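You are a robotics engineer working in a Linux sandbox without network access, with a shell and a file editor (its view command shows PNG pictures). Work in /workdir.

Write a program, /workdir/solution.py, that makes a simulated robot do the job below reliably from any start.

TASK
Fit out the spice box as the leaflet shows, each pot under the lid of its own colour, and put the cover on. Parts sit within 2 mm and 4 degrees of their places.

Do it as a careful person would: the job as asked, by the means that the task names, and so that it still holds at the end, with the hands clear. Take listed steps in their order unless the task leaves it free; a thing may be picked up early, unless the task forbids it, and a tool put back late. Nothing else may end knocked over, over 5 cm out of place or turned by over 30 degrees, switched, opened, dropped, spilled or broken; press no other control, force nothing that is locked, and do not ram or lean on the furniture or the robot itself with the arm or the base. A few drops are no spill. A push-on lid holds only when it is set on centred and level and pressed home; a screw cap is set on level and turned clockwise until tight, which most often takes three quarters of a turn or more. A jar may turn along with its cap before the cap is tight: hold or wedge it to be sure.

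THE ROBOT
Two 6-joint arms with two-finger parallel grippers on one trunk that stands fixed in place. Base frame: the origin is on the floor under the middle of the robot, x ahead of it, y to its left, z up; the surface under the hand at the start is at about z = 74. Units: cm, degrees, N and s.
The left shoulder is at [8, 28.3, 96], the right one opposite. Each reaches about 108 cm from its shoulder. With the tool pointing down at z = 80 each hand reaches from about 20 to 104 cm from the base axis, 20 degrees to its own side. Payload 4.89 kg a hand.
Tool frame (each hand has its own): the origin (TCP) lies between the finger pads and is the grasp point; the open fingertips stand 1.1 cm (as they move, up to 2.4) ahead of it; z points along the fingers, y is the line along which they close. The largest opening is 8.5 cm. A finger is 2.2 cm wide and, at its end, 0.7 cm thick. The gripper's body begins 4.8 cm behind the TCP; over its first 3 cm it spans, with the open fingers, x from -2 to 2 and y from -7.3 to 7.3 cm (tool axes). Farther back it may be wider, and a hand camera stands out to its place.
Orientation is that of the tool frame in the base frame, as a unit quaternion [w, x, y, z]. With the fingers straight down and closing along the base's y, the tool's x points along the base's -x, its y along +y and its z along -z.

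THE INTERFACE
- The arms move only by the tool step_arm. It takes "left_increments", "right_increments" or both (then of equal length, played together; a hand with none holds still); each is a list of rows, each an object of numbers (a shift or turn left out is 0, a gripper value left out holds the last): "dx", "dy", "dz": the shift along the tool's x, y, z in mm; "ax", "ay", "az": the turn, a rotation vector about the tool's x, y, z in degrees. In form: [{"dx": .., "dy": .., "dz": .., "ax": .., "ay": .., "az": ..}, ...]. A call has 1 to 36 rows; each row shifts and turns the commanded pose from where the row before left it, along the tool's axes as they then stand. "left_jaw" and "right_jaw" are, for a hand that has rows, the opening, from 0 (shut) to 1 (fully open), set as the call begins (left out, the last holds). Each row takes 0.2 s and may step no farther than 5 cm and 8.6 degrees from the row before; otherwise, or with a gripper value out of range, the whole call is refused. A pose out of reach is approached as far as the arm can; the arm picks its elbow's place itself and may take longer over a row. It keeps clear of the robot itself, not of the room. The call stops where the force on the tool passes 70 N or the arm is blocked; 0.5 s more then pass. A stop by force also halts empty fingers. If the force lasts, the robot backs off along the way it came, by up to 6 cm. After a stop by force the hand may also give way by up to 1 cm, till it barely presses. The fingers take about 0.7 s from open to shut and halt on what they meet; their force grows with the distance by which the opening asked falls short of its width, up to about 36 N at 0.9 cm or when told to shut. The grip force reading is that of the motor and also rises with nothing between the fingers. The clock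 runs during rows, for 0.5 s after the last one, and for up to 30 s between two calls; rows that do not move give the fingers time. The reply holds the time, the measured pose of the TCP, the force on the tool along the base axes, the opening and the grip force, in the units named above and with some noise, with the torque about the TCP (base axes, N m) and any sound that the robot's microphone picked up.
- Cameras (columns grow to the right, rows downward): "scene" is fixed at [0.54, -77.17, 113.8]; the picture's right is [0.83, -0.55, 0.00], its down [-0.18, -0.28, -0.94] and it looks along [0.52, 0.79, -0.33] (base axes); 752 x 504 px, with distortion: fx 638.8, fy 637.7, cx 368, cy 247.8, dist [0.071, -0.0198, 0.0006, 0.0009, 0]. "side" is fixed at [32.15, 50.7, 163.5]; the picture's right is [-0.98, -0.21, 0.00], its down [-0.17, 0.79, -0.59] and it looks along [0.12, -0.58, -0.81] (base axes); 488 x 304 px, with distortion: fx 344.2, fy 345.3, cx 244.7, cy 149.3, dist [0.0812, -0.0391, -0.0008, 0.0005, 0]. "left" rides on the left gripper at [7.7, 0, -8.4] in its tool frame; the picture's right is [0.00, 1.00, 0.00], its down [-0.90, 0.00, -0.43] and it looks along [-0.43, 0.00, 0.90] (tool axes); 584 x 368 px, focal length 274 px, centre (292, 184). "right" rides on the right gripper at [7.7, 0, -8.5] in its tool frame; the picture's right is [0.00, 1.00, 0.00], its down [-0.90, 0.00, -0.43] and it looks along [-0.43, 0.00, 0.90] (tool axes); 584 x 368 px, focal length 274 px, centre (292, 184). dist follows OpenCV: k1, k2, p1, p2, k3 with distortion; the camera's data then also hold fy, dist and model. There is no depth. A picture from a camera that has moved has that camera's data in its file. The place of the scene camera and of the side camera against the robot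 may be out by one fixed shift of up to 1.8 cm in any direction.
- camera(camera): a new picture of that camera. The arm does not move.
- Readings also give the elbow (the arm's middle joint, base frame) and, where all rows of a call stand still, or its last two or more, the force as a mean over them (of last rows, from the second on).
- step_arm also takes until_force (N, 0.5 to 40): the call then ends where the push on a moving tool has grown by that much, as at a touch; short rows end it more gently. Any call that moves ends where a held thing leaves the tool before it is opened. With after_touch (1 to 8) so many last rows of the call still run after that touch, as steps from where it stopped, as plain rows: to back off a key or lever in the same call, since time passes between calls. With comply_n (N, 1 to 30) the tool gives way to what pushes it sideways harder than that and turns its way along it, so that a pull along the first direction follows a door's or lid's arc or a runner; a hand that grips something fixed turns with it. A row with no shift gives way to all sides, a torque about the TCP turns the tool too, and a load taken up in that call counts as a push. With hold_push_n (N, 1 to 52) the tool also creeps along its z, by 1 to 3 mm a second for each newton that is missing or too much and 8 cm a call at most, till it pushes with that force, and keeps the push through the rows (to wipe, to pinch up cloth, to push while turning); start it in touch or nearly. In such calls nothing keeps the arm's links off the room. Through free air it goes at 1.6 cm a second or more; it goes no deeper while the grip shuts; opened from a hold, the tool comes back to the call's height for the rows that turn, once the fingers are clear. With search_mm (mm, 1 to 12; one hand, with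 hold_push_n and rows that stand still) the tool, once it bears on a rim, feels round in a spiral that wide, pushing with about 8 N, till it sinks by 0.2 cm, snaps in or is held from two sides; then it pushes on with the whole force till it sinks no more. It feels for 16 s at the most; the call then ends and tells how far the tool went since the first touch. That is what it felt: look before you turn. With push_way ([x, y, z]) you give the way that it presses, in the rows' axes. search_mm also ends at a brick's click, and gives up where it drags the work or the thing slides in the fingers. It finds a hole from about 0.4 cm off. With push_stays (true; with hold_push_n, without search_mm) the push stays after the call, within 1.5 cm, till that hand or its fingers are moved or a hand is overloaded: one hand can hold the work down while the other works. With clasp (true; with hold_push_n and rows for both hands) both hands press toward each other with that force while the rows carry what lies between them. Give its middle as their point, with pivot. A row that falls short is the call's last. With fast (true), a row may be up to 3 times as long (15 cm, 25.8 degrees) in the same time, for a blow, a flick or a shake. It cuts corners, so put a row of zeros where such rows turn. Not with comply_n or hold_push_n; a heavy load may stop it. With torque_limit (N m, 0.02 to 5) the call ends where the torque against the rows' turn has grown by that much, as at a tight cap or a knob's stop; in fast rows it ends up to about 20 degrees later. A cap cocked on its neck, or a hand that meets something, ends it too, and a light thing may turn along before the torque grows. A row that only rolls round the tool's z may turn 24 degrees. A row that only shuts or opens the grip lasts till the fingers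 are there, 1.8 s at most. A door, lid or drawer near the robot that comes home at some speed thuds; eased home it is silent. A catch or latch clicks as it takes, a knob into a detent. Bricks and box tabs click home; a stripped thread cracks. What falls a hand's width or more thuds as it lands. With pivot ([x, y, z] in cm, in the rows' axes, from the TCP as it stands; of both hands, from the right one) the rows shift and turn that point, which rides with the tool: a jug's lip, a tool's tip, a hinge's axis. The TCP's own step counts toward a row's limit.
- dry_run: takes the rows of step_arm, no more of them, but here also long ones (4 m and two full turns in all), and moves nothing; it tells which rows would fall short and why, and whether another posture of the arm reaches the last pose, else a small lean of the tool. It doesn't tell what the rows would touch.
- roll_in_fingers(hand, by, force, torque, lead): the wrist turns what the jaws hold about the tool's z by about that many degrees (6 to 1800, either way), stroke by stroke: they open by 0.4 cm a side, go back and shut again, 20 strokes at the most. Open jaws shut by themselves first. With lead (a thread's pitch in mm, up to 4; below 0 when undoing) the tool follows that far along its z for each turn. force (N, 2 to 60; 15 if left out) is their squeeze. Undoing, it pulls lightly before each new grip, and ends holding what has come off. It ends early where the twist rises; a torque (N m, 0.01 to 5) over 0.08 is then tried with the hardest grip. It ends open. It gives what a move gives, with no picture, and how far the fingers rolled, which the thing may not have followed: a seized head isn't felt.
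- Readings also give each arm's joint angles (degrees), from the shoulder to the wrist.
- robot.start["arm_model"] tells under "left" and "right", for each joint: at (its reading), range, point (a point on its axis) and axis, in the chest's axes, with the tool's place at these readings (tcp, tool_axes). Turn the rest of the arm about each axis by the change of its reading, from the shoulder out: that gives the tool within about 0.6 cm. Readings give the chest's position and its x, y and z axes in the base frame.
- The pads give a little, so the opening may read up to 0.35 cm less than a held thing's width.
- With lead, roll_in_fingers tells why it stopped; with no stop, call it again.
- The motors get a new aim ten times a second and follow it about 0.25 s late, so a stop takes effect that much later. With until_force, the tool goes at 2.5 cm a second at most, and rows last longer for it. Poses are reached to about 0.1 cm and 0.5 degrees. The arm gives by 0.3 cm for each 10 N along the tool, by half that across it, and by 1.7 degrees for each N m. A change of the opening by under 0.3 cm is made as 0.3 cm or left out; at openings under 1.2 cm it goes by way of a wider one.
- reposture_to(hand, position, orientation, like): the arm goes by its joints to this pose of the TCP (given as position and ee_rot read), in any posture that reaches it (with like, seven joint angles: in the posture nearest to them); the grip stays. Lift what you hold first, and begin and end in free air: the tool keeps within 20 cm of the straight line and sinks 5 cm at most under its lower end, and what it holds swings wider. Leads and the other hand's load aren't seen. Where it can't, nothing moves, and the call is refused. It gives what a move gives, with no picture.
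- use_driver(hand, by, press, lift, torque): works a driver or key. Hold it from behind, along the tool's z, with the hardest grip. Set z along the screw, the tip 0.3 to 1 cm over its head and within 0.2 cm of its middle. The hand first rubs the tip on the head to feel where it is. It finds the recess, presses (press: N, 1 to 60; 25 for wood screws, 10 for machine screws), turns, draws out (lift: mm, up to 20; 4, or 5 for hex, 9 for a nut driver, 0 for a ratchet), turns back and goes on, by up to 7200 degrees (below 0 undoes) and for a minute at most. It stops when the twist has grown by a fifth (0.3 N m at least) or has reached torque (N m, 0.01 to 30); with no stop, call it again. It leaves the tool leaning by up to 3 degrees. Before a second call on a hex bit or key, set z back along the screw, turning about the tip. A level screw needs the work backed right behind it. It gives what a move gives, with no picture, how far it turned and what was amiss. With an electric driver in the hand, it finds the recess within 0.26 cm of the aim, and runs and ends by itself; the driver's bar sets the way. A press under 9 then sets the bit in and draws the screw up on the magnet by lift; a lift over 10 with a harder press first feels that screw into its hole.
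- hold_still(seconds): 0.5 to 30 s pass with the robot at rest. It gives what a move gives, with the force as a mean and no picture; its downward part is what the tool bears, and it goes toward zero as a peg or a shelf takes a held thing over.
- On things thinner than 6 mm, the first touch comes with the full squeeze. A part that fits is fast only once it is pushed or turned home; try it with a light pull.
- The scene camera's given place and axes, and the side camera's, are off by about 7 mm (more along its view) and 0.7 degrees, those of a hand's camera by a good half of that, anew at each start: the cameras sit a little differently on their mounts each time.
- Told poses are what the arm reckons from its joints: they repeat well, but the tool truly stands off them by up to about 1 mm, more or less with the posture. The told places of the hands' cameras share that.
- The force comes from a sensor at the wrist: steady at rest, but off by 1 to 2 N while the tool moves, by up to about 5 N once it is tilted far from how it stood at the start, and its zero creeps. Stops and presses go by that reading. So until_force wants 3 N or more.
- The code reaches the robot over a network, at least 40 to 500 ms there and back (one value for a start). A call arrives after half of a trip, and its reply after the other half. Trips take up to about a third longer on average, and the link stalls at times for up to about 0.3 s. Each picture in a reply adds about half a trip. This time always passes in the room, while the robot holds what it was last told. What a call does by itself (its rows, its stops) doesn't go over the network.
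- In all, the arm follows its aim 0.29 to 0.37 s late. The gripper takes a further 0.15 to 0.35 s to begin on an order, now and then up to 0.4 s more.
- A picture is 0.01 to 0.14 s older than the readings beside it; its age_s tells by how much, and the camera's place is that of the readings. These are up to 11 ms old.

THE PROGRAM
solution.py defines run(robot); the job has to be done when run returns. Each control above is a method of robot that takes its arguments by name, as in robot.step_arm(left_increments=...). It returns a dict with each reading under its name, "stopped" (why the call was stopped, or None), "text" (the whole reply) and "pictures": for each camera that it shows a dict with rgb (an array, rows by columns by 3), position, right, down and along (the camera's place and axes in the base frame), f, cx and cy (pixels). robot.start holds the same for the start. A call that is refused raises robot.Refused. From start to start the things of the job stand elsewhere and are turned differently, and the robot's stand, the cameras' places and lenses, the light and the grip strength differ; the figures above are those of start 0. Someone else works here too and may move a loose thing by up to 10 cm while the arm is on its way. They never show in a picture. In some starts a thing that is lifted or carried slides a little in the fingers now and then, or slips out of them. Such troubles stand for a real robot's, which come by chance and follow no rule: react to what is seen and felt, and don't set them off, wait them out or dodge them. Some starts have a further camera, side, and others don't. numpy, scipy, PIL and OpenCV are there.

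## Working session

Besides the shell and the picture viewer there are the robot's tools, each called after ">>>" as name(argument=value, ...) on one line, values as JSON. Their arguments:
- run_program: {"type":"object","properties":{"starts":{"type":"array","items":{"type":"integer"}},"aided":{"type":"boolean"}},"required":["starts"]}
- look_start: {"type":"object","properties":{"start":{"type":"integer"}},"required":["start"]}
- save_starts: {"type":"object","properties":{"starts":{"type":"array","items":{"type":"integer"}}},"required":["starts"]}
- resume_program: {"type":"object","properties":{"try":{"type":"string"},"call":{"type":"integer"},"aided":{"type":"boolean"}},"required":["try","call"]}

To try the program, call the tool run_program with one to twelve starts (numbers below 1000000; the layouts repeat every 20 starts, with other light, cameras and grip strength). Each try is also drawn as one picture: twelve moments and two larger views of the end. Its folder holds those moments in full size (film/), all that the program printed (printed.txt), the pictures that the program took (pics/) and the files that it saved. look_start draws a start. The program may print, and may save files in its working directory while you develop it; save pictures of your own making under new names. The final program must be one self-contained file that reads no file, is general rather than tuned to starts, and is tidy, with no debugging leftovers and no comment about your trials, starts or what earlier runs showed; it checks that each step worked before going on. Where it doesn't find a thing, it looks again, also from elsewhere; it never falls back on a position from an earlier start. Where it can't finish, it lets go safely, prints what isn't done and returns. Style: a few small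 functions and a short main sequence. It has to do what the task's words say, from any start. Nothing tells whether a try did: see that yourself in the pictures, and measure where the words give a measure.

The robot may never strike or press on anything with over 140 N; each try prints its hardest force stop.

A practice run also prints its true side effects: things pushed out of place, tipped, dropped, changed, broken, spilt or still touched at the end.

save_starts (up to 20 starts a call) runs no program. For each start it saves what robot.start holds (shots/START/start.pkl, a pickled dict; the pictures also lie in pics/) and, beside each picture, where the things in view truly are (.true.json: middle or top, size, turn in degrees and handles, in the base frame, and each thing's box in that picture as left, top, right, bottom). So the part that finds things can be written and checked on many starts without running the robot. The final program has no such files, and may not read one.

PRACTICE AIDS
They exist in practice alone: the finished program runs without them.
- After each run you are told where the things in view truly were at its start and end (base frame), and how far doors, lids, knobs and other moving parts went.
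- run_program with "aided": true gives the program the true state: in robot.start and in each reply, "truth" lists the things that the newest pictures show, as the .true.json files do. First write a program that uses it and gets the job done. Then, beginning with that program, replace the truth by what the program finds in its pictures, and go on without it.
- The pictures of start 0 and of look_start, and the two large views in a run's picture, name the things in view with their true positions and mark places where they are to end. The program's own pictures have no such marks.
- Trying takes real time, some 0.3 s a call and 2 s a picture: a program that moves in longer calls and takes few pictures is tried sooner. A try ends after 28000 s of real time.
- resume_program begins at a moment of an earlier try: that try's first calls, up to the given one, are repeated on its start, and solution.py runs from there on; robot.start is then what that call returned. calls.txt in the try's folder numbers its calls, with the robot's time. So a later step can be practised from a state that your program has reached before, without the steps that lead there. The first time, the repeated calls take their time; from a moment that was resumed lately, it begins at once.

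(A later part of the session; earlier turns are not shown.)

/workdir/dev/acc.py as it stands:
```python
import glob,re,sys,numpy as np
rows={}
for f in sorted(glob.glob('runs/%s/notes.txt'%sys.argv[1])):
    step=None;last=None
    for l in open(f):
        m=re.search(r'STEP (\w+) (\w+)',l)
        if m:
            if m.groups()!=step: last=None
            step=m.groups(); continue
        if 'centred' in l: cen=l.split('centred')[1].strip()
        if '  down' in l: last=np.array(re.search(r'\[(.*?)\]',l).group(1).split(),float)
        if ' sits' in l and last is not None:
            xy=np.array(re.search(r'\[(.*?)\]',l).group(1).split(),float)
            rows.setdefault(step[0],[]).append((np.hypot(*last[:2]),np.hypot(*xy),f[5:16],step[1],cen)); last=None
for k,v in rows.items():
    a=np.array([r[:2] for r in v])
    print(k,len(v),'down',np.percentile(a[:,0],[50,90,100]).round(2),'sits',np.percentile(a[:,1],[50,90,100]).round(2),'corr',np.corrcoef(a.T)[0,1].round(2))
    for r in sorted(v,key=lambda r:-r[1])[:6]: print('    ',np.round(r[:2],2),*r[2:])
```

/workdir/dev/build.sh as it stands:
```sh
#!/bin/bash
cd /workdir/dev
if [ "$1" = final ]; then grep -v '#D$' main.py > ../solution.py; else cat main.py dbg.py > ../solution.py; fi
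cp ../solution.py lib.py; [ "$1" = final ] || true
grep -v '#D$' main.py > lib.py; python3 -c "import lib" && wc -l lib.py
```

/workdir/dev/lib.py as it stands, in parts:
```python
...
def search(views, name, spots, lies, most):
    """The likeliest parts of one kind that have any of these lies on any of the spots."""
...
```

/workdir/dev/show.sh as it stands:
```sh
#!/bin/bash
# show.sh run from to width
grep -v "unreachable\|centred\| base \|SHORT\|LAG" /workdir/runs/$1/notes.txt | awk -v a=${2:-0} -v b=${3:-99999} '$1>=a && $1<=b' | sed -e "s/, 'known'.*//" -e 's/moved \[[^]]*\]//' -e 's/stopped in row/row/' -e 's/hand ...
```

```bash
cd /workdir; python3 dev/acc.py '028*'; cd dev; for r in 62 68 28; do echo == $r; ./show.sh 028_start$r 0 3000 130 | awk '/SET UP/{f=1} f||/PUT|MISHAP/' | grep  "PUT\|found\|MISHAP\|inspect" | awk '{print}' | python3 -c "
import sys,re
bx={'62':51.5,'68':46.5,'28':46.5}['$r']
for l in sys.stdin:
    m=re.search(r'\[ *([-\d.]+)',l)
    if not m or float(m.group(1))>bx+17: print(l.rstrip())
"; done
```

```text
plate 3 down [0.04 0.06 0.06] sits [0.03 0.06 0.06] corr 0.96
     [0.06 0.06] 028_start68 None 3 [-0.03  0.01]
     [0.04 0.03] 028_start28 None 3 [ 0.06 -0.03]
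     [0.02 0.02] 028_start62 None 3 [-0.06 -0.04]
pot 12 down [0.04 0.08 0.08] sits [0.06 0.11 0.11] corr 0.1
     [0.02 0.11] 028_start28 blue 2 [-0.03  0.  ]
     [0.04 0.11] 028_start28 white 3 [0.06 0.  ]
     [0.06 0.09] 028_start28 green 0 [ 0.   -0.04]
     [0.04 0.07] 028_start68 green 1 [-0.02 -0.01]
     [0.08 0.07] 028_start62 red 3 [0.   0.05]
     [0.08 0.06] 028_start28 red 2 [-0.03  0.  ]
lid 12 down [0.03 0.07 0.08] sits [0.08 0.11 0.13] corr 0.3
     [0.07 0.13] 028_start28 blue 2 [-0.03 -0.04]
     [0.05 0.11] 028_start62 red 3 [0.01 0.09]
     [0.08 0.11] 028_start62 blue 0 [-0.04 -0.03]
     [0.01 0.09] 028_start28 green 3 [-0.01 -0.08]
     [0.03 0.09] 028_start68 green 3 [ 0.02 -0.03]
     [0.02 0.09] 028_start68 blue 0 [-0.02  0.01]
cover 3 down [0.05 0.1  0.11] sits [0.04 0.05 0.05] corr 0.97
     [0.11 0.05] 028_start68 None 3 [ 0.05 -0.06]
     [0.05 0.04] 028_start28 None 1 [ 0.02 -0.  ]
     [0.03 0.03] 028_start62 None 3 [ 0.01 -0.07]
== 62
 148.6 p028 MISHAP in set-up the left hand was held up: row 7 (left hand): the held thing left the tool; the commanded pose is now
 263.4 p043 PUT pot [70.61 15.78 74.  ]
 299.4 p046 PUT lid [71.31 24.46 74.  ]
 340.7 p049 PUT pot [ 72.08 -12.63  74.  ]
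 381.0 p052 PUT lid [71.93  5.55 74.  ]
 437.8 p064  found pot [72.2 -13.0 74.1 0 -0 0] 0.82 [-0.02 -0.52 -0.25 -0.32]
 437.8 p064  found pot [70.4 15.7 74.0 0 0 -0] 0.82 [-0.01  0.17 -0.18  0.48]
 437.8 p064  found lid [71.1 24.4 74.0 0 1 0] 0.73 [ 0.07 -0.19  0.01 -0.01]
 437.8 p064  found lid [72.1 5.4 74.1 1 -1 0] 0.72 [ 0.52 -0.34  0.14 -0.05]
 540.9 p073 MISHAP the right hand was held up: row 5 (right hand): the held thing left the tool; the commanded pose is now the mea
 592.6 p085  found pot [72.2 -13.0 74.1 -0 -0 -0] 0.80 [-0.04 -0.51 -0.24 -0.31]
 592.6 p085  found pot [70.5 15.7 73.9 0 -0 0] 0.76 [-0.03  0.2  -0.21  0.51]
 592.6 p085  found lid [71.1 24.3 74.1 -2 0 0] 0.65 [ 0.07 -0.19  0.01 -0.01]
 592.6 p085  found lid [72.1 5.4 74.1 1 -0 -0] 0.62 [ 0.51 -0.34  0.14 -0.04]
 680.6 p093  inspect [72.1 -12.9 74.1 0 0 0] 0.88  pot [-0.04 -0.55 -0.35 -0.35]
 732.0 p099  inspect [70.5 15.8 73.9 0 0 0] 0.91  pot [-0.01  0.23 -0.26  0.76]
 839.1 p111  inspect [72.1 5.5 73.8 0 -0 -0] 0.76  lid [ 0.55 -0.35  0.31 -0.08]
 987.0 p129  inspect [71.3 24.5 73.8 0 2 0] 0.76  lid [ 0.09 -0.19  0.01 -0.  ]
== 68
 153.8 p028 PUT lid [69.54 19.03 74.  ]
 185.4 p031 PUT pot [65.61  0.89 74.  ]
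 224.3 p034 PUT lid [69.54 -7.79 74.  ]
 256.9 p037 PUT pot [ 67.02 -32.41  74.  ]
 308.8 p049  found lid [69.4 19.1 73.9 0 0 -0] 0.85 [ 0.03 -0.11  0.01 -0.01]
 308.8 p049  found lid [69.8 -7.8 73.9 0 -0 0] 0.84 [ 0.01  0.14 -0.03  0.08]
 308.8 p049  found pot [65.4 0.7 74.2 -0 0 -0] 0.83 [ 0.08 -0.12 -0.04  0.05]
 308.8 p049  found pot [66.9 -32.6 74.1 -0 0 -0] 0.62 [-0.07 -0.45 -0.31 -0.31]
 449.0 p063  inspect [66.9 -32.4 74.0 0 0 -0] 0.84  pot [-0.07 -0.5  -0.34 -0.34]
 560.4 p076  inspect [65.4 0.8 73.9 -0 0 -0] 0.88  pot [ 0.07 -0.11 -0.04  0.05]
 697.2 p094  inspect [69.7 -7.6 74.0 0 -0 -0] 0.92  lid [-0.    0.16 -0.06  0.15]
 741.4 p100  inspect [69.5 19.0 73.8 -0 0 0] 0.85  lid [ 0.04 -0.12  0.01 -0.03]
== 28
 215.0 p038 PUT lid [68.44 -0.24 74.  ]
 248.1 p041 PUT pot [ 67.9  -10.28  74.  ]
 287.2 p044 PUT lid [67.84 20.2  74.  ]
 322.6 p047 PUT pot [69.19 33.86 74.  ]
 358.0 p050 PUT lid [ 70.29 -33.8   74.  ]
 470.1 p068  inspect [67.9 -10.1 74.1 0 0 -0] 0.87  pot [-0.1  -0.45 -0.32 -0.27]
 481.8 p070  inspect [67.8 20.2 73.8 -0 0 -0] 0.73  lid [ 0.48 -0.26  0.28 -0.05]
 493.0 p072  inspect [70.3 -33.8 74.0 0 -1 -0] 0.83  lid [-0.05  0.19 -0.05  0.1 ]
 493.0 p072  found pot [69.1 33.7 73.9 0 0 0] 0.70 [ 0.08 -0.18  0.01 -0.01]
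 493.0 p072  found lid [68.3 -0.3 73.9 -1 2 0] 0.67 [-0.15 -0.36 -0.08 -0.09]
 493.0 p072  found pot [67.9 -10.1 74.1 0 0 -0] 0.58 [-0.1  -0.45 -0.32 -0.27]
 493.0 p072  found lid [67.8 20.2 73.8 -0 0 -0] 0.57 [ 0.48 -0.26  0.28 -0.05]
 493.0 p072  found lid [70.3 -33.8 74.0 0 -1 -0] 0.55 [-0.05  0.19 -0.05  0.1 ]
 613.9 p086  inspect [67.9 -10.1 74.1 0 0 0] 0.88  pot [-0.09 -0.44 -0.33 -0.27]
 720.8 p099  inspect [69.0 33.9 74.0 -0 0 -0] 0.86  pot [ 0.09 -0.19  0.   -0.01]
 804.2 p108  inspect [67.8 20.2 73.8 -0 -0 0] 0.76  lid [ 0.49 -0.26  0.28 -0.05]
 851.1 p114  inspect [68.5 -0.2 73.9 -0 3 -0] 0.73  lid [-0.15 -0.36 -0.12 -0.09]
 898.5 p120  inspect [70.3 -33.8 74.0 0 -2 -0] 0.81  lid [-0.05  0.19 -0.05  0.1 ]
```

```bash
cd /workdir/dev; ./build.sh
```

```text
849 lib.py
```

>>> run_program(starts=[82,83,84,85,86,87,88,89,90,91])

```text
start 82: the program ran to its end; ended at 670 s after 347 calls; force stops 0; side effects: none; picture: runs/029_start82/film.png
truly, at the start (base frame, cm): well plate middle [63.4, 35.7, 76.5], turned -40.0 degrees; red spice pot middle [38.6, -4.4, 77.0], turned -109.0 degrees; red pot lid middle [58.9, 22.2, 76.0], turned 148.0 degrees; green spice pot middle [68.4, 1.6, 76.8], turned 2.0 degrees; green pot lid middle [50.8, -21.2, 76.0], turned -57.0 degrees; blue spice pot middle [42.3, 14.7, 77.0], turned 46.0 degrees; blue pot lid middle [43.1, -33.1, 75.7], turned 2.0 degrees; white spice pot middle [59.6, -11.3, 77.0], turned -86.0 degrees; white pot lid middle [50.2, 34.5, 76.0], turned 70.0 degrees; spice box cover middle [65.3, -28.5, 78.2], turned -90.0 degrees; spice box base middle [53.5, 5.0, 76.4], turned -90.0 degrees; blue felt board middle [51.5, 5.0, 74.4], turned -90.0 degrees; spice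 box leaflet middle [85.8, 7.5, 87.3], turned -86.0 degrees; brass paperweight middle [52.0, 67.5, 74.8], turned 100.0 degrees; green trinket case middle [62.0, 71.0, 74.8], turned -96.0 degrees
truly, at the end (base frame, cm): well plate middle [53.4, 5.0, 78.2], turned -1.0 degrees; red spice pot middle [56.6, 8.1, 77.4], turned -64.0 degrees; red pot lid middle [56.5, 8.1, 80.0], turned 148.0 degrees; green spice pot middle [56.6, 1.9, 77.4], turned -44.0 degrees; green pot lid middle [56.6, 1.9, 80.0], turned -57.0 degrees; blue spice pot middle [50.3, 1.9, 77.4], turned 86.0 degrees; blue pot lid middle [50.4, 1.9, 80.0], turned 7.0 degrees; white spice pot middle [50.4, 8.1, 77.4], turned -135.0 degrees; white pot lid middle [50.4, 8.2, 80.0], turned 70.0 degrees; spice box cover middle [53.5, 5.0, 80.7], turned -89.0 degrees; red pill case middle [43.0, 67.5, 74.9], turned 90.0 degrees; brass paperweight middle [52.0, 67.5, 74.8], turned 100.0 degrees; brown mailer right inner wall middle [48.0, 75.3, 74.1], turned to 0.0 degrees (shut 90.0, open 0.0); green trinket case middle [62.0, 71.0, 74.8], turned -96.0 degrees; brown mailer right outer wall middle [48.0, 81.7, 74.1], turned to -0.0 degrees (shut 90.0, open 0.0); brown mailer right front ear middle [39.6, 82.5, 74.1], turned to -0.0 degrees (shut 90.0, open 0.0)
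truly, parts that move: brown mailer right inner wall turns from 90 (shut) to 0 (open) degrees: 0 at the start, 0 to 0 on the way, 0 at the end; brown mailer right outer wall turns from 90 (shut) to 0 (open) degrees: -0 at the start, -0 to -0 on the way, -0 at the end; brown mailer right front ear turns from 90 (shut) to 0 (open) degrees: -0 at the start, -0 to -0 on the way, -0 at the end
the pot is not where it was; looking again
The spice box is fitted out and covered.

start 83: the program ran to its end; ended at 700 s after 352 calls; force stops 0; side effects: none; picture: runs/029_start83/film.png
truly, at the start (base frame, cm): well plate middle [55.1, 32.5, 76.5], turned -138.0 degrees; red spice pot middle [62.3, -1.9, 77.0], turned -163.0 degrees; red pot lid middle [55.2, 16.5, 76.0], turned -160.0 degrees; green spice pot middle [32.2, -4.1, 77.0], turned 5.0 degrees; green pot lid middle [39.1, -38.8, 76.0], turned -2.0 degrees; blue spice pot middle [33.7, 32.9, 76.8], turned 162.0 degrees; blue pot lid middle [33.8, -27.8, 76.0], turned 137.0 degrees; white spice pot middle [32.5, -11.5, 77.0], turned 107.0 degrees; white pot lid middle [40.8, 24.2, 76.0], turned 175.0 degrees; spice box cover middle [55.5, -27.0, 78.4], turned 36.0 degrees; spice box leaflet middle [79.7, -5.5, 87.3], turned -81.0 degrees; spice box base middle [48.5, -5.0, 76.4], turned -90.0 degrees; blue felt board middle [46.5, -5.0, 74.4], turned -90.0 degrees
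truly, at the end (base frame, cm): well plate middle [48.5, -5.0, 78.2], turned 180.0 degrees; red spice pot middle [51.6, -1.8, 77.4], turned -120.0 degrees; red pot lid middle [51.6, -1.8, 80.0], turned -161.0 degrees; green spice pot middle [51.5, -8.1, 77.4], turned -42.0 degrees; green pot lid middle [51.5, -8.0, 80.0], turned -3.0 degrees; blue spice pot middle [45.4, -8.0, 77.4], turned -154.0 degrees; blue pot lid middle [45.4, -8.0, 80.0], turned 137.0 degrees; white spice pot middle [45.4, -1.9, 77.4], turned 62.0 degrees; white pot lid middle [45.4, -1.9, 80.0], turned 174.0 degrees; spice box cover middle [48.5, -5.0, 80.7], turned 0.0 degrees; brass paperweight middle [47.0, 57.5, 74.8], turned 100.0 degrees; red pill case middle [38.0, 57.5, 74.9], turned 90.0 degrees; brown mailer right inner wall middle [43.0, 65.3, 74.1], turned to 0.0 degrees (shut 90.0, open 0.0); green trinket case middle [57.0, 61.0, 74.8], turned -96.0 degrees; brown mailer right outer wall middle [43.0, 71.7, 74.1], turned to -0.0 degrees (shut 90.0, open 0.0); brown mailer right back ear middle [51.4, 72.5, 74.1], turned to 0.0 degrees (shut 90.0, open 0.0)
truly, parts that move: brown mailer right inner wall turns from 90 (shut) to 0 (open) degrees: 0 at the start, 0 to 0 on the way, 0 at the end; brown mailer right wall top turns from 90 (shut) to 0 (open) degrees: 0 at the start, 0 to 0 on the way, 0 at the end; brown mailer right outer wall turns from 90 (shut) to 0 (open) degrees: -0 at the start, -0 to -0 on the way, -0 at the end; brown mailer right front ear turns from 90 (shut) to 0 (open) degrees: -0 at the start, -0 to -0 on the way, -0 at the end; brown mailer right back ear turns from 90 (shut) to 0 (open) degrees: 0 at the start, 0 to 0 on the way, 0 at the end
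the left hand was held up: stopped in row 7 (left hand): the held thing left the tool; the commanded pose is now the measured one; looking again
The spice box is fitted out and covered.

start 84: the program ran to its end; ended at 733 s after 342 calls; force stops 0; side effects: none; picture: runs/029_start84/film.png
truly, at the start (base frame, cm): well plate middle [53.8, 36.4, 76.5], turned 88.0 degrees; red spice pot middle [61.4, -7.2, 77.0], turned 113.0 degrees; red pot lid middle [40.5, 7.7, 76.0], turned -135.0 degrees; green spice pot middle [61.6, 16.6, 77.0], turned -45.0 degrees; green pot lid middle [36.0, -25.7, 76.0], turned -164.0 degrees; blue spice pot middle [48.2, 17.4, 77.0], turned 68.0 degrees; blue pot lid middle [42.0, -1.1, 76.0], turned -93.0 degrees; white spice pot middle [54.0, -8.7, 77.0], turned -163.0 degrees; white pot lid middle [53.3, 24.9, 76.0], turned -58.0 degrees; spice box cover middle [66.2, -26.2, 78.3], turned -20.0 degrees; spice box leaflet middle [82.0, 16.9, 87.3], turned -81.0 degrees; spice box base middle [53.5, 5.0, 76.4], turned -90.0 degrees; blue felt board middle [51.5, 5.0, 74.4], turned -90.0 degrees; brass paperweight middle [52.0, 67.5, 74.8], turned 100.0 degrees
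truly, at the end (base frame, cm): well plate middle [53.5, 5.1, 78.2], turned 90.0 degrees; red spice pot middle [56.6, 8.1, 77.4], turned 158.0 degrees; red pot lid middle [56.6, 8.1, 80.0], turned -135.0 degrees; green spice pot middle [56.6, 1.9, 77.4], turned -90.0 degrees; green pot lid middle [56.6, 1.9, 80.0], turned -165.0 degrees; blue spice pot middle [50.4, 2.0, 77.4], turned 112.0 degrees; blue pot lid middle [50.5, 1.9, 80.0], turned -93.0 degrees; white spice pot middle [50.5, 8.2, 77.4], turned 150.0 degrees; white pot lid middle [50.5, 8.2, 80.0], turned -57.0 degrees; spice box cover middle [53.6, 5.1, 80.7], turned 0.0 degrees; red pill case middle [43.0, 67.5, 74.9], turned 90.0 degrees; brass paperweight middle [52.0, 67.5, 74.8], turned 100.0 degrees; brown mailer right inner wall middle [48.0, 75.3, 74.1], turned to 0.0 degrees (shut 90.0, open 0.0); green trinket case middle [62.0, 71.0, 74.8], turned -96.0 degrees; brown mailer right wall top middle [48.0, 78.5, 74.1], turned to 0.0 degrees (shut 90.0, open 0.0); brown mailer right outer wall middle [48.0, 81.7, 74.1], turned to -0.0 degrees (shut 90.0, open 0.0)
truly, parts that move: brown mailer right inner wall turns from 90 (shut) to 0 (open) degrees: 0 at the start, 0 to 0 on the way, 0 at the end; brown mailer right wall top turns from 90 (shut) to 0 (open) degrees: 0 at the start, 0 to 0 on the way, 0 at the end; brown mailer right outer wall turns from 90 (shut) to 0 (open) degrees: -0 at the start, -0 to -0 on the way, -0 at the end
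the fingers missed the plate; looking again
The spice box is fitted out and covered.

start 85: the program ran to its end; ended at 624 s after 309 calls; force stops 0; side effects: none; picture: runs/029_start85/film.png
truly, at the start (base frame, cm): well plate middle [55.9, 17.0, 76.5], turned -105.0 degrees; red spice pot middle [42.4, 10.3, 77.0], turned -34.0 degrees; red pot lid middle [31.5, -3.6, 76.0], turned -30.0 degrees; green spice pot middle [43.8, 28.8, 76.6], turned -3.0 degrees; green pot lid middle [36.7, -20.3, 76.0], turned -62.0 degrees; blue spice pot middle [59.8, -2.5, 77.0], turned 27.0 degrees; blue pot lid middle [43.8, -34.7, 76.0], turned -119.0 degrees; white spice pot middle [50.7, 5.1, 77.0], turned -116.0 degrees; white pot lid middle [35.1, 25.1, 76.0], turned -142.0 degrees; spice box cover middle [58.8, -30.5, 78.4], turned -112.0 degrees; spice box base middle [48.5, -10.0, 76.4], turned -90.0 degrees; blue felt board middle [46.5, -10.0, 74.4], turned -90.0 degrees; spice box leaflet middle [81.9, -7.1, 87.3], turned -86.0 degrees
truly, at the end (base frame, cm): well plate middle [48.5, -9.9, 78.2], turned -90.0 degrees; red spice pot middle [51.6, -6.8, 77.4], turned 9.0 degrees; red pot lid middle [51.6, -6.8, 80.0], turned -30.0 degrees; green spice pot middle [51.6, -13.1, 77.4], turned -48.0 degrees; green pot lid middle [51.6, -13.0, 80.0], turned -58.0 degrees; blue spice pot middle [45.4, -13.0, 77.4], turned 72.0 degrees; blue pot lid middle [45.4, -13.0, 80.0], turned -119.0 degrees; white spice pot middle [45.5, -6.8, 77.4], turned -160.0 degrees; white pot lid middle [45.5, -6.8, 80.0], turned -146.0 degrees; spice box cover middle [48.5, -9.9, 80.7], turned -90.0 degrees; brass paperweight middle [47.0, 52.5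, 74.8], turned 100.0 degrees; red pill case middle [38.0, 52.5, 74.9], turned 90.0 degrees; brown mailer right inner wall middle [43.0, 60.4, 74.1], turned to 0.0 degrees (shut 90.0, open 0.0)
truly, parts that move: brown mailer right inner wall turns from 90 (shut) to 0 (open) degrees: 0 at the start, 0 to 0 on the way, 0 at the end
The spice box is fitted out and covered.

start 86: the program ran to its end; ended at 674 s after 313 calls; force stops 0; side effects: none; picture: runs/029_start86/film.png
truly, at the start (base frame, cm): well plate middle [77.1, 24.9, 76.5], turned -170.0 degrees; red spice pot middle [64.7, -36.6, 77.0], turned 37.0 degrees; red pot lid middle [57.5, 0.7, 76.0], turned -124.0 degrees; green spice pot middle [65.2, 23.4, 77.0], turned -92.0 degrees; green pot lid middle [79.8, -16.1, 76.0], turned -111.0 degrees; blue spice pot middle [56.6, -10.1, 77.0], turned -156.0 degrees; blue pot lid middle [57.5, -33.7, 76.0], turned 163.0 degrees; white spice pot middle [81.9, 9.0, 77.0], turned -148.0 degrees; white pot lid middle [59.9, 34.3, 75.1], turned 150.0 degrees; spice box cover middle [83.4, -36.2, 78.4], turned 86.0 degrees; spice box base middle [73.5, -5.0, 76.4], turned -90.0 degrees; blue felt board middle [71.5, -5.0, 74.4], turned -90.0 degrees; red pill case middle [63.0, 57.5, 74.9], turned 90.0 degrees; brass paperweight middle [72.0, 57.5, 74.8], turned 100.0 degrees
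truly, at the end (base frame, cm): well plate middle [73.6, -5.0, 78.2], turned 180.0 degrees; red spice pot middle [76.6, -1.9, 77.4], turned 83.0 degrees; red pot lid middle [76.6, -1.9, 80.0], turned -125.0 degrees; green spice pot middle [76.6, -8.1, 77.4], turned -136.0 degrees; green pot lid middle [76.6, -8.2, 80.0], turned -111.0 degrees; blue spice pot middle [70.4, -8.1, 77.4], turned -112.0 degrees; blue pot lid middle [70.4, -8.1, 80.0], turned 164.0 degrees; white spice pot middle [70.4, -1.9, 77.4], turned 167.0 degrees; white pot lid middle [70.4, -1.9, 80.0], turned 149.0 degrees; spice box cover middle [73.5, -5.0, 80.7], turned 90.0 degrees; red pill case middle [63.0, 57.5, 74.9], turned 90.0 degrees; brown mailer right front ear middle [59.6, 72.5, 74.1], turned to -0.0 degrees (shut 90.0, open 0.0); brown mailer right inner wall middle [68.0, 65.3, 74.1], turned to 0.0 degrees (shut 90.0, open 0.0); brown mailer right wall top middle [68.0, 68.5, 74.1], turned to 0.0 degrees (shut 90.0, open 0.0); brown mailer right outer wall middle [68.0, 71.7, 74.1], turned to -0.0 degrees (shut 90.0, open 0.0)
truly, parts that move: brown mailer right front ear turns from 90 (shut) to 0 (open) degrees: -0 at the start, -0 to -0 on the way, -0 at the end; brown mailer right inner wall turns from 90 (shut) to 0 (open) degrees: 0 at the start, 0 to 0 on the way, 0 at the end; brown mailer right wall top turns from 90 (shut) to 0 (open) degrees: 0 at the start, 0 to 0 on the way, 0 at the end; brown mailer right outer wall turns from 90 (shut) to 0 (open) degrees: -0 at the start, -0 to -0 on the way, -0 at the end
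The spice box is fitted out and covered.

start 87: the program ran to its end; ended at 623 s after 319 calls; force stops 0; side effects: none; picture: runs/029_start87/film.png
truly, at the start (base frame, cm): well plate middle [76.8, 34.9, 76.5], turned -9.0 degrees; red spice pot middle [61.3, -27.9, 77.0], turned -51.0 degrees; red pot lid middle [92.0, 16.9, 76.0], turned -24.0 degrees; green spice pot middle [92.0, 26.8, 77.0], turned 120.0 degrees; green pot lid middle [62.8, -35.2, 76.0], turned -74.0 degrees; blue spice pot middle [61.1, -5.0, 77.0], turned 56.0 degrees; blue pot lid middle [59.9, -19.9, 75.8], turned 62.0 degrees; white spice pot middle [79.9, -15.0, 77.0], turned 164.0 degrees; white pot lid middle [83.0, 11.7, 76.0], turned -9.0 degrees; spice box cover middle [83.0, -32.8, 78.4], turned 30.0 degrees; blue felt board middle [76.5, 0.0, 74.4], turned -90.0 degrees
truly, at the end (base frame, cm): well plate middle [78.5, 0.0, 78.2], turned 0.0 degrees; red spice pot middle [81.6, 3.1, 77.4], turned -6.0 degrees; red pot lid middle [81.5, 3.1, 80.0], turned -24.0 degrees; green spice pot middle [81.6, -3.0, 77.4], turned 75.0 degrees; green pot lid middle [81.5, -3.0, 80.0], turned -74.0 degrees; blue spice pot middle [75.4, -3.1, 77.4], turned 117.0 degrees; blue pot lid middle [75.3, -3.0, 80.0], turned 58.0 degrees; white spice pot middle [75.5, 3.1, 77.4], turned 120.0 degrees; white pot lid middle [75.5, 3.2, 80.0], turned -9.0 degrees; spice box cover middle [78.5, 0.0, 80.7], turned 0.0 degrees; red pill case middle [68.0, 62.5, 74.9], turned 90.0 degrees; brown mailer right front ear middle [64.6, 77.5, 74.1], turned to -0.0 degrees (shut 90.0, open 0.0)
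truly, parts that move: brown mailer right front ear turns from 90 (shut) to 0 (open) degrees: -0 at the start, -0 to -0 on the way, -0 at the end; brown mailer right inner wall turns from 90 (shut) to 0 (open) degrees: 0 at the start, 0 to 0 on the way, 0 at the end
The spice box is fitted out and covered.

start 88: the program ran to its end; ended at 566 s after 312 calls; force stops 0; side effects: none; picture: runs/029_start88/film.png
truly, at the start (base frame, cm): well plate middle [49.3, 36.5, 76.5], turned -17.0 degrees; red spice pot middle [29.6, -18.8, 76.8], turned 66.0 degrees; red pot lid middle [31.5, 27.5, 76.0], turned 156.0 degrees; green spice pot middle [44.9, -18.3, 77.0], turned 86.0 degrees; green pot lid middle [31.5, -33.2, 76.0], turned 0.0 degrees; blue spice pot middle [31.1, 16.0, 77.0], turned -77.0 degrees; blue pot lid middle [43.4, -36.6, 76.0], turned 77.0 degrees; white spice pot middle [61.7, 4.7, 77.0], turned -165.0 degrees; white pot lid middle [35.1, 3.4, 76.0], turned -151.0 degrees; spice box cover middle [58.9, -21.3, 78.4], turned 73.0 degrees; spice box leaflet middle [83.6, -1.2, 87.3], turned -91.0 degrees; spice box base middle [48.5, 0.0, 76.4], turned -90.0 degrees; blue felt board middle [46.5, 0.0, 74.4], turned -90.0 degrees
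truly, at the end (base frame, cm): well plate middle [48.6, 0.0, 78.2], turned 0.0 degrees; red spice pot middle [51.6, 3.1, 77.4], turned 109.0 degrees; red pot lid middle [51.7, 3.1, 80.0], turned 156.0 degrees; green spice pot middle [51.6, -3.1, 77.4], turned 42.0 degrees; green pot lid middle [51.7, -3.1, 80.0], turned 0.0 degrees; blue spice pot middle [45.4, -3.1, 77.4], turned -31.0 degrees; blue pot lid middle [45.4, -3.1, 80.0], turned 77.0 degrees; white spice pot middle [45.4, 3.0, 77.4], turned 150.0 degrees; white pot lid middle [45.4, 3.0, 80.0], turned -150.0 degrees; spice box cover middle [48.5, 0.0, 80.7], turned 90.0 degrees; red pill case middle [38.0, 62.5, 74.9], turned 90.0 degrees
truly, parts that move: brown mailer right inner wall turns from 90 (shut) to 0 (open) degrees: 0 at the start, 0 to 0 on the way, 0 at the end
The spice box is fitted out and covered.

start 89: the program ran to its end; ended at 724 s after 363 calls; force stops 0; side effects: none; picture: runs/029_start89/film.png
truly, at the start (base frame, cm): well plate middle [65.2, 28.5, 76.5], turned -167.0 degrees; red spice pot middle [65.6, -18.4, 77.0], turned 81.0 degrees; red pot lid middle [54.1, 26.6, 76.0], turned 107.0 degrees; green spice pot middle [53.7, 6.5, 77.0], turned 110.0 degrees; green pot lid middle [36.7, -41.2, 76.0], turned 134.0 degrees; blue spice pot middle [39.6, -13.4, 77.0], turned -102.0 degrees; blue pot lid middle [42.1, -0.8, 76.0], turned -39.0 degrees; white spice pot middle [63.4, 6.4, 77.0], turned 25.0 degrees; white pot lid middle [37.1, 9.0, 76.0], turned -163.0 degrees; spice box cover middle [55.0, -36.9, 78.4], turned 19.0 degrees; spice box base middle [53.5, -5.0, 76.4], turned -90.0 degrees; blue felt board middle [51.5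, -5.0, 74.4], turned -90.0 degrees; brass paperweight middle [52.0, 57.5, 74.8], turned 100.0 degrees; green trinket case middle [62.0, 61.0, 74.8], turned -96.0 degrees; spice box leaflet middle [84.6, -16.0, 87.3], turned -105.0 degrees; red pill case middle [43.0, 57.5, 74.9], turned 90.0 degrees
truly, at the end (base frame, cm): well plate middle [53.6, -4.9, 78.2], turned 180.0 degrees; red spice pot middle [56.6, -1.8, 77.4], turned 129.0 degrees; red pot lid middle [56.7, -1.9, 80.0], turned 106.0 degrees; green spice pot middle [56.6, -8.1, 77.4], turned 122.0 degrees; green pot lid middle [56.6, -8.1, 80.0], turned 134.0 degrees; blue spice pot middle [50.4, -8.0, 77.4], turned -57.0 degrees; blue pot lid middle [50.4, -8.0, 80.0], turned -39.0 degrees; white spice pot middle [50.5, -1.8, 77.4], turned -21.0 degrees; white pot lid middle [50.5, -1.7, 80.0], turned -164.0 degrees; spice box cover middle [53.6, -5.0, 80.7], turned 90.0 degrees; red pill case middle [43.0, 57.5, 74.9], turned 90.0 degrees; brass paperweight middle [52.0, 57.5, 74.8], turned 100.0 degrees; brown mailer right inner wall middle [48.0, 65.3, 74.1], turned to 0.0 degrees (shut 90.0, open 0.0); green trinket case middle [62.0, 61.0, 74.8], turned -96.0 degrees; brown mailer right outer wall middle [48.0, 71.7, 74.1], turned to -0.0 degrees (shut 90.0, open 0.0); brown mailer right back ear middle [56.4, 72.5, 74.1], turned to 0.0 degrees (shut 90.0, open 0.0)
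truly, parts that move: brown mailer right inner wall turns from 90 (shut) to 0 (open) degrees: 0 at the start, 0 to 0 on the way, 0 at the end; brown mailer right wall top turns from 90 (shut) to 0 (open) degrees: 0 at the start, 0 to 0 on the way, 0 at the end; brown mailer right outer wall turns from 90 (shut) to 0 (open) degrees: -0 at the start, -0 to -0 on the way, -0 at the end; brown mailer right back ear turns from 90 (shut) to 0 (open) degrees: 0 at the start, 0 to 0 on the way, 0 at the end
the right hand was held up: stopped in row 7 (right hand): the held thing left the tool; the commanded pose is now the measured one; looking again
The spice box is fitted out and covered.

start 90: the program ran to its end; ended at 710 s after 301 calls; force stops 0; side effects: none; picture: runs/029_start90/film.png
truly, at the start (base frame, cm): well plate middle [53.8, 31.3, 76.5], turned -14.0 degrees; red spice pot middle [39.7, 20.6, 77.0], turned 152.0 degrees; red pot lid middle [60.9, 7.9, 76.0], turned 91.0 degrees; green spice pot middle [32.5, 4.8, 77.0], turned 139.0 degrees; green pot lid middle [59.9, -8.7, 76.0], turned 141.0 degrees; blue spice pot middle [51.2, 19.8, 77.0], turned 176.0 degrees; blue pot lid middle [31.1, -2.4, 76.0], turned 156.0 degrees; white spice pot middle [39.0, -29.3, 77.0], turned 56.0 degrees; white pot lid middle [37.4, 33.6, 76.0], turned 96.0 degrees; spice box cover middle [54.9, -30.9, 78.4], turned -55.0 degrees; spice box base middle [48.5, 0.0, 76.4], turned -90.0 degrees; blue felt board middle [46.5, 0.0, 74.4], turned -90.0 degrees; green trinket case middle [57.0, 66.0, 74.8], turned -96.0 degrees; brass paperweight middle [47.0, 62.5, 74.8], turned 100.0 degrees; spice box leaflet middle [81.2, 12.5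, 87.3], turned -75.0 degrees; red pill case middle [38.0, 62.5, 74.9], turned 90.0 degrees
truly, at the end (base frame, cm): well plate middle [48.5, 0.0, 78.2], turned 0.0 degrees; red spice pot middle [51.6, 3.1, 77.4], turned -163.0 degrees; red pot lid middle [51.6, 3.1, 80.0], turned 91.0 degrees; green spice pot middle [51.6, -3.0, 77.4], turned 95.0 degrees; green pot lid middle [51.6, -2.9, 80.0], turned 141.0 degrees; blue spice pot middle [45.4, -3.0, 77.4], turned -140.0 degrees; blue pot lid middle [45.4, -3.0, 80.0], turned 156.0 degrees; white spice pot middle [45.4, 3.2, 77.4], turned 13.0 degrees; white pot lid middle [45.4, 3.2, 80.0], turned 97.0 degrees; spice box cover middle [48.5, 0.0, 80.7], turned -90.0 degrees; brass paperweight middle [47.0, 62.5, 74.8], turned 100.0 degrees; red pill case middle [38.0, 62.5, 74.9], turned 90.0 degrees; green trinket case middle [57.0, 66.0, 74.8], turned -96.0 degrees; brown mailer right inner wall middle [43.0, 70.3, 74.1], turned to 0.0 degrees (shut 90.0, open 0.0); brown mailer right wall top middle [43.0, 73.5, 74.1], turned to 0.0 degrees (shut 90.0, open 0.0); brown mailer right outer wall middle [43.0, 76.7, 74.1], turned to -0.0 degrees (shut 90.0, open 0.0)
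truly, parts that move: brown mailer right inner wall turns from 90 (shut) to 0 (open) degrees: 0 at the start, 0 to 0 on the way, 0 at the end; brown mailer right wall top turns from 90 (shut) to 0 (open) degrees: 0 at the start, 0 to 0 on the way, 0 at the end; brown mailer right outer wall turns from 90 (shut) to 0 (open) degrees: -0 at the start, -0 to -0 on the way, -0 at the end
The spice box is fitted out and covered.

start 91: the program ran to its end; ended at 758 s after 430 calls; force stops 0; side effects: none; picture: runs/029_start91/film.png
truly, at the start (base frame, cm): well plate middle [59.8, 37.4, 76.5], turned 116.0 degrees; red spice pot middle [61.7, 13.7, 77.0], turned -94.0 degrees; red pot lid middle [31.6, 20.6, 76.0], turned -77.0 degrees; green spice pot middle [58.6, 21.5, 77.0], turned 59.0 degrees; green pot lid middle [43.1, -0.7, 76.0], turned 97.0 degrees; blue spice pot middle [44.1, 26.8, 77.0], turned -38.0 degrees; blue pot lid middle [29.9, -26.0, 75.8], turned -135.0 degrees; white spice pot middle [36.1, 0.1, 77.0], turned -22.0 degrees; white pot lid middle [36.6, 46.5, 76.0], turned -67.0 degrees; spice box cover middle [49.2, -15.5, 78.4], turned 16.0 degrees; brass paperweight middle [47.0, 72.5, 74.8], turned 100.0 degrees; green trinket case middle [57.0, 76.0, 74.8], turned -96.0 degrees; red pill case middle [38.0, 72.5, 74.9], turned 90.0 degrees; spice box base middle [48.5, 10.0, 76.4], turned -90.0 degrees; brown mailer right inner wall middle [43.0, 80.3, 74.1], turned to 0.0 degrees (shut 90.0, open 0.0); blue felt board middle [46.5, 10.0, 74.4], turned -90.0 degrees
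truly, at the end (base frame, cm): well plate middle [48.6, 10.0, 78.2], turned 90.0 degrees; red spice pot middle [51.6, 13.2, 77.4], turned -49.0 degrees; red pot lid middle [51.6, 13.1, 80.0], turned -78.0 degrees; green spice pot middle [51.6, 6.9, 77.4], turned 15.0 degrees; green pot lid middle [51.6, 6.9, 80.0], turned 97.0 degrees; blue spice pot middle [45.4, 7.0, 77.4], turned 6.0 degrees; blue pot lid middle [45.3, 7.0, 80.0], turned -169.0 degrees; white spice pot middle [45.5, 13.1, 77.4], turned -8.0 degrees; white pot lid middle [45.5, 13.1, 80.0], turned -74.0 degrees; spice box cover middle [48.5, 10.0, 80.7], turned 90.0 degrees; red pill case middle [38.0, 72.5, 74.9], turned 90.0 degrees
truly, parts that move: brown mailer right inner wall turns from 90 (shut) to 0 (open) degrees: 0 at the start, 0 to 0 on the way, 0 at the end; brown mailer right wall top turns from 90 (shut) to 0 (open) degrees: 0 at the start, 0 to 0 on the way, 0 at the end
the right hand was held up: stopped in row 7 (right hand): the held thing left the tool; the commanded pose is now the measured one; looking again
the right hand was held up: stopped in row 5 (right hand): the held thing left the tool; the commanded pose is now the measured one; looking again
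The spice box is fitted out and covered.
```

```bash
cd /workdir; ls; ls dev; cat dev/build.sh; python3 dev/acc.py '029*' | tail -40
```

```text
dev
pics
runs
shots
solution.py
start0
summ.py
CAL.pkl
CANDS.pkl
COL.pkl
FOUND.pkl
HOLD_lid.pkl
HOLD_pot.pkl
P.pkl
P2.pkl
ROWS.pkl
SPOTS.pkl
T4.pkl
TINT.pkl
a2.py
a3.py
acc.py
bstat.py
build.sh
c1.py
c2.py
c3.py
c4.py
c5.py
c6.py
c7.py
c8.py
cands.py
cev.py
cev2.py
core.py
dbg.py
drops.txt
dstat.py
e1.py
e2.py
e3.py
e4.py
e4a.txt
e4b.txt
exp.txt
exp2.py
exp2.txt
exp3.py
exp4.txt
exp_slip.txt
explore1.py
ext.py
far.txt
final_v8.py
geo.py
h1.py
h2.py
h3.py
head.py
hunts
insp.py
lib.py
lib_old.py
lidev.py
lidev2.py
lidset.py
m1.py
m2.py
m3.py
main.py
main_v1.py
main_v2.py
main_v3.py
main_v4.py
main_v5.py
main_v6.py
main_v7.py
main_v8.py
main_v9.py
mont.py
off.py
prologue.txt
show.sh
slips.py
slips2.py
sol_drops.py
srch.py
t1.py
t10.py
t2.py
t3.py
t4.py
t5.py
t6.py
t7.py
t8.py
t9.py
tlist.py
tlist2.py
tpot.py
tpot2.py
tsearch.py
u1.py
u2.py
u3.py
v1.py
v2.py
w1.py
w2.py
w3.py
w4.py
w5.py
w6.py
w7.py
w8.py
w8a.txt
w8b.txt
#!/bin/bash
cd /workdir/dev
if [ "$1" = final ]; then grep -v '#D$' main.py > ../solution.py; else cat main.py dbg.py > ../solution.py; fi
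cp ../solution.py lib.py; [ "$1" = final ] || true
grep -v '#D$' main.py > lib.py; python3 -c "import lib" && wc -l lib.py
plate 10 down [0.05 0.06 0.07] sits [0.04 0.09 0.1 ] corr 0.55
     [0.07 0.1 ] 029_start89 None 2 [-0.01  0.05]
     [0.05 0.09] 029_start82 None 3 [-0.05  0.03]
     [0.02 0.07] 029_start83 None 3 [-0.03  0.03]
     [0.06 0.04] 029_start86 None 1 [ 0.04 -0.01]
     [0.04 0.04] 029_start90 None 2 [ 0.01 -0.03]
     [0.05 0.04] 029_start88 None 3 [-0.03 -0.01]
pot 42 down [0.06 0.09 0.17] sits [0.07 0.13 0.19] corr 0.07
     [0.08 0.19] 029_start91 white 1 [-0.02 -0.03]
     [0.06 0.17] 029_start87 blue 3 [-0.07 -0.  ]
     [0.08 0.14] 029_start86 green 3 [0.05 0.04]
     [0.06 0.13] 029_start84 white 1 [ 0.02 -0.01]
     [0.05 0.13] 029_start82 green 2 [ 0.   -0.02]
     [0.06 0.13] 029_start84 red 3 [-0.01 -0.03]
lid 40 down [0.05 0.07 0.11] sits [0.07 0.1  0.14] corr 0.25
     [0.06 0.14] 029_start90 green 2 [ 0.03 -0.04]
     [0.06 0.12] 029_start90 blue 1 [-0.04  0.02]
     [0.01 0.11] 029_start83 green 0 [0.04 0.02]
     [0.07 0.11] 029_start89 white 0 [-0.   -0.05]
     [0.11 0.1 ] 029_start91 white 3 [0.03 0.05]
     [0.02 0.09] 029_start84 blue 0 [0.03 0.01]
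cover 10 down [0.04 0.06 0.07] sits [0.04 0.06 0.06] corr 0.04
     [0.04 0.06] 029_start85 None 3 [-0.02 -0.01]
     [0.04 0.06] 029_start84 None 3 [0.06 0.04]
     [0.02 0.06] 029_start88 None 3 [0.02 0.05]
     [0.05 0.05] 029_start86 None 0 [-0.01 -0.  ]
     [0.06 0.04] 029_start89 None 0 [-0.03  0.01]
     [0.07 0.03] 029_start87 None 3 [0.   0.05]
```

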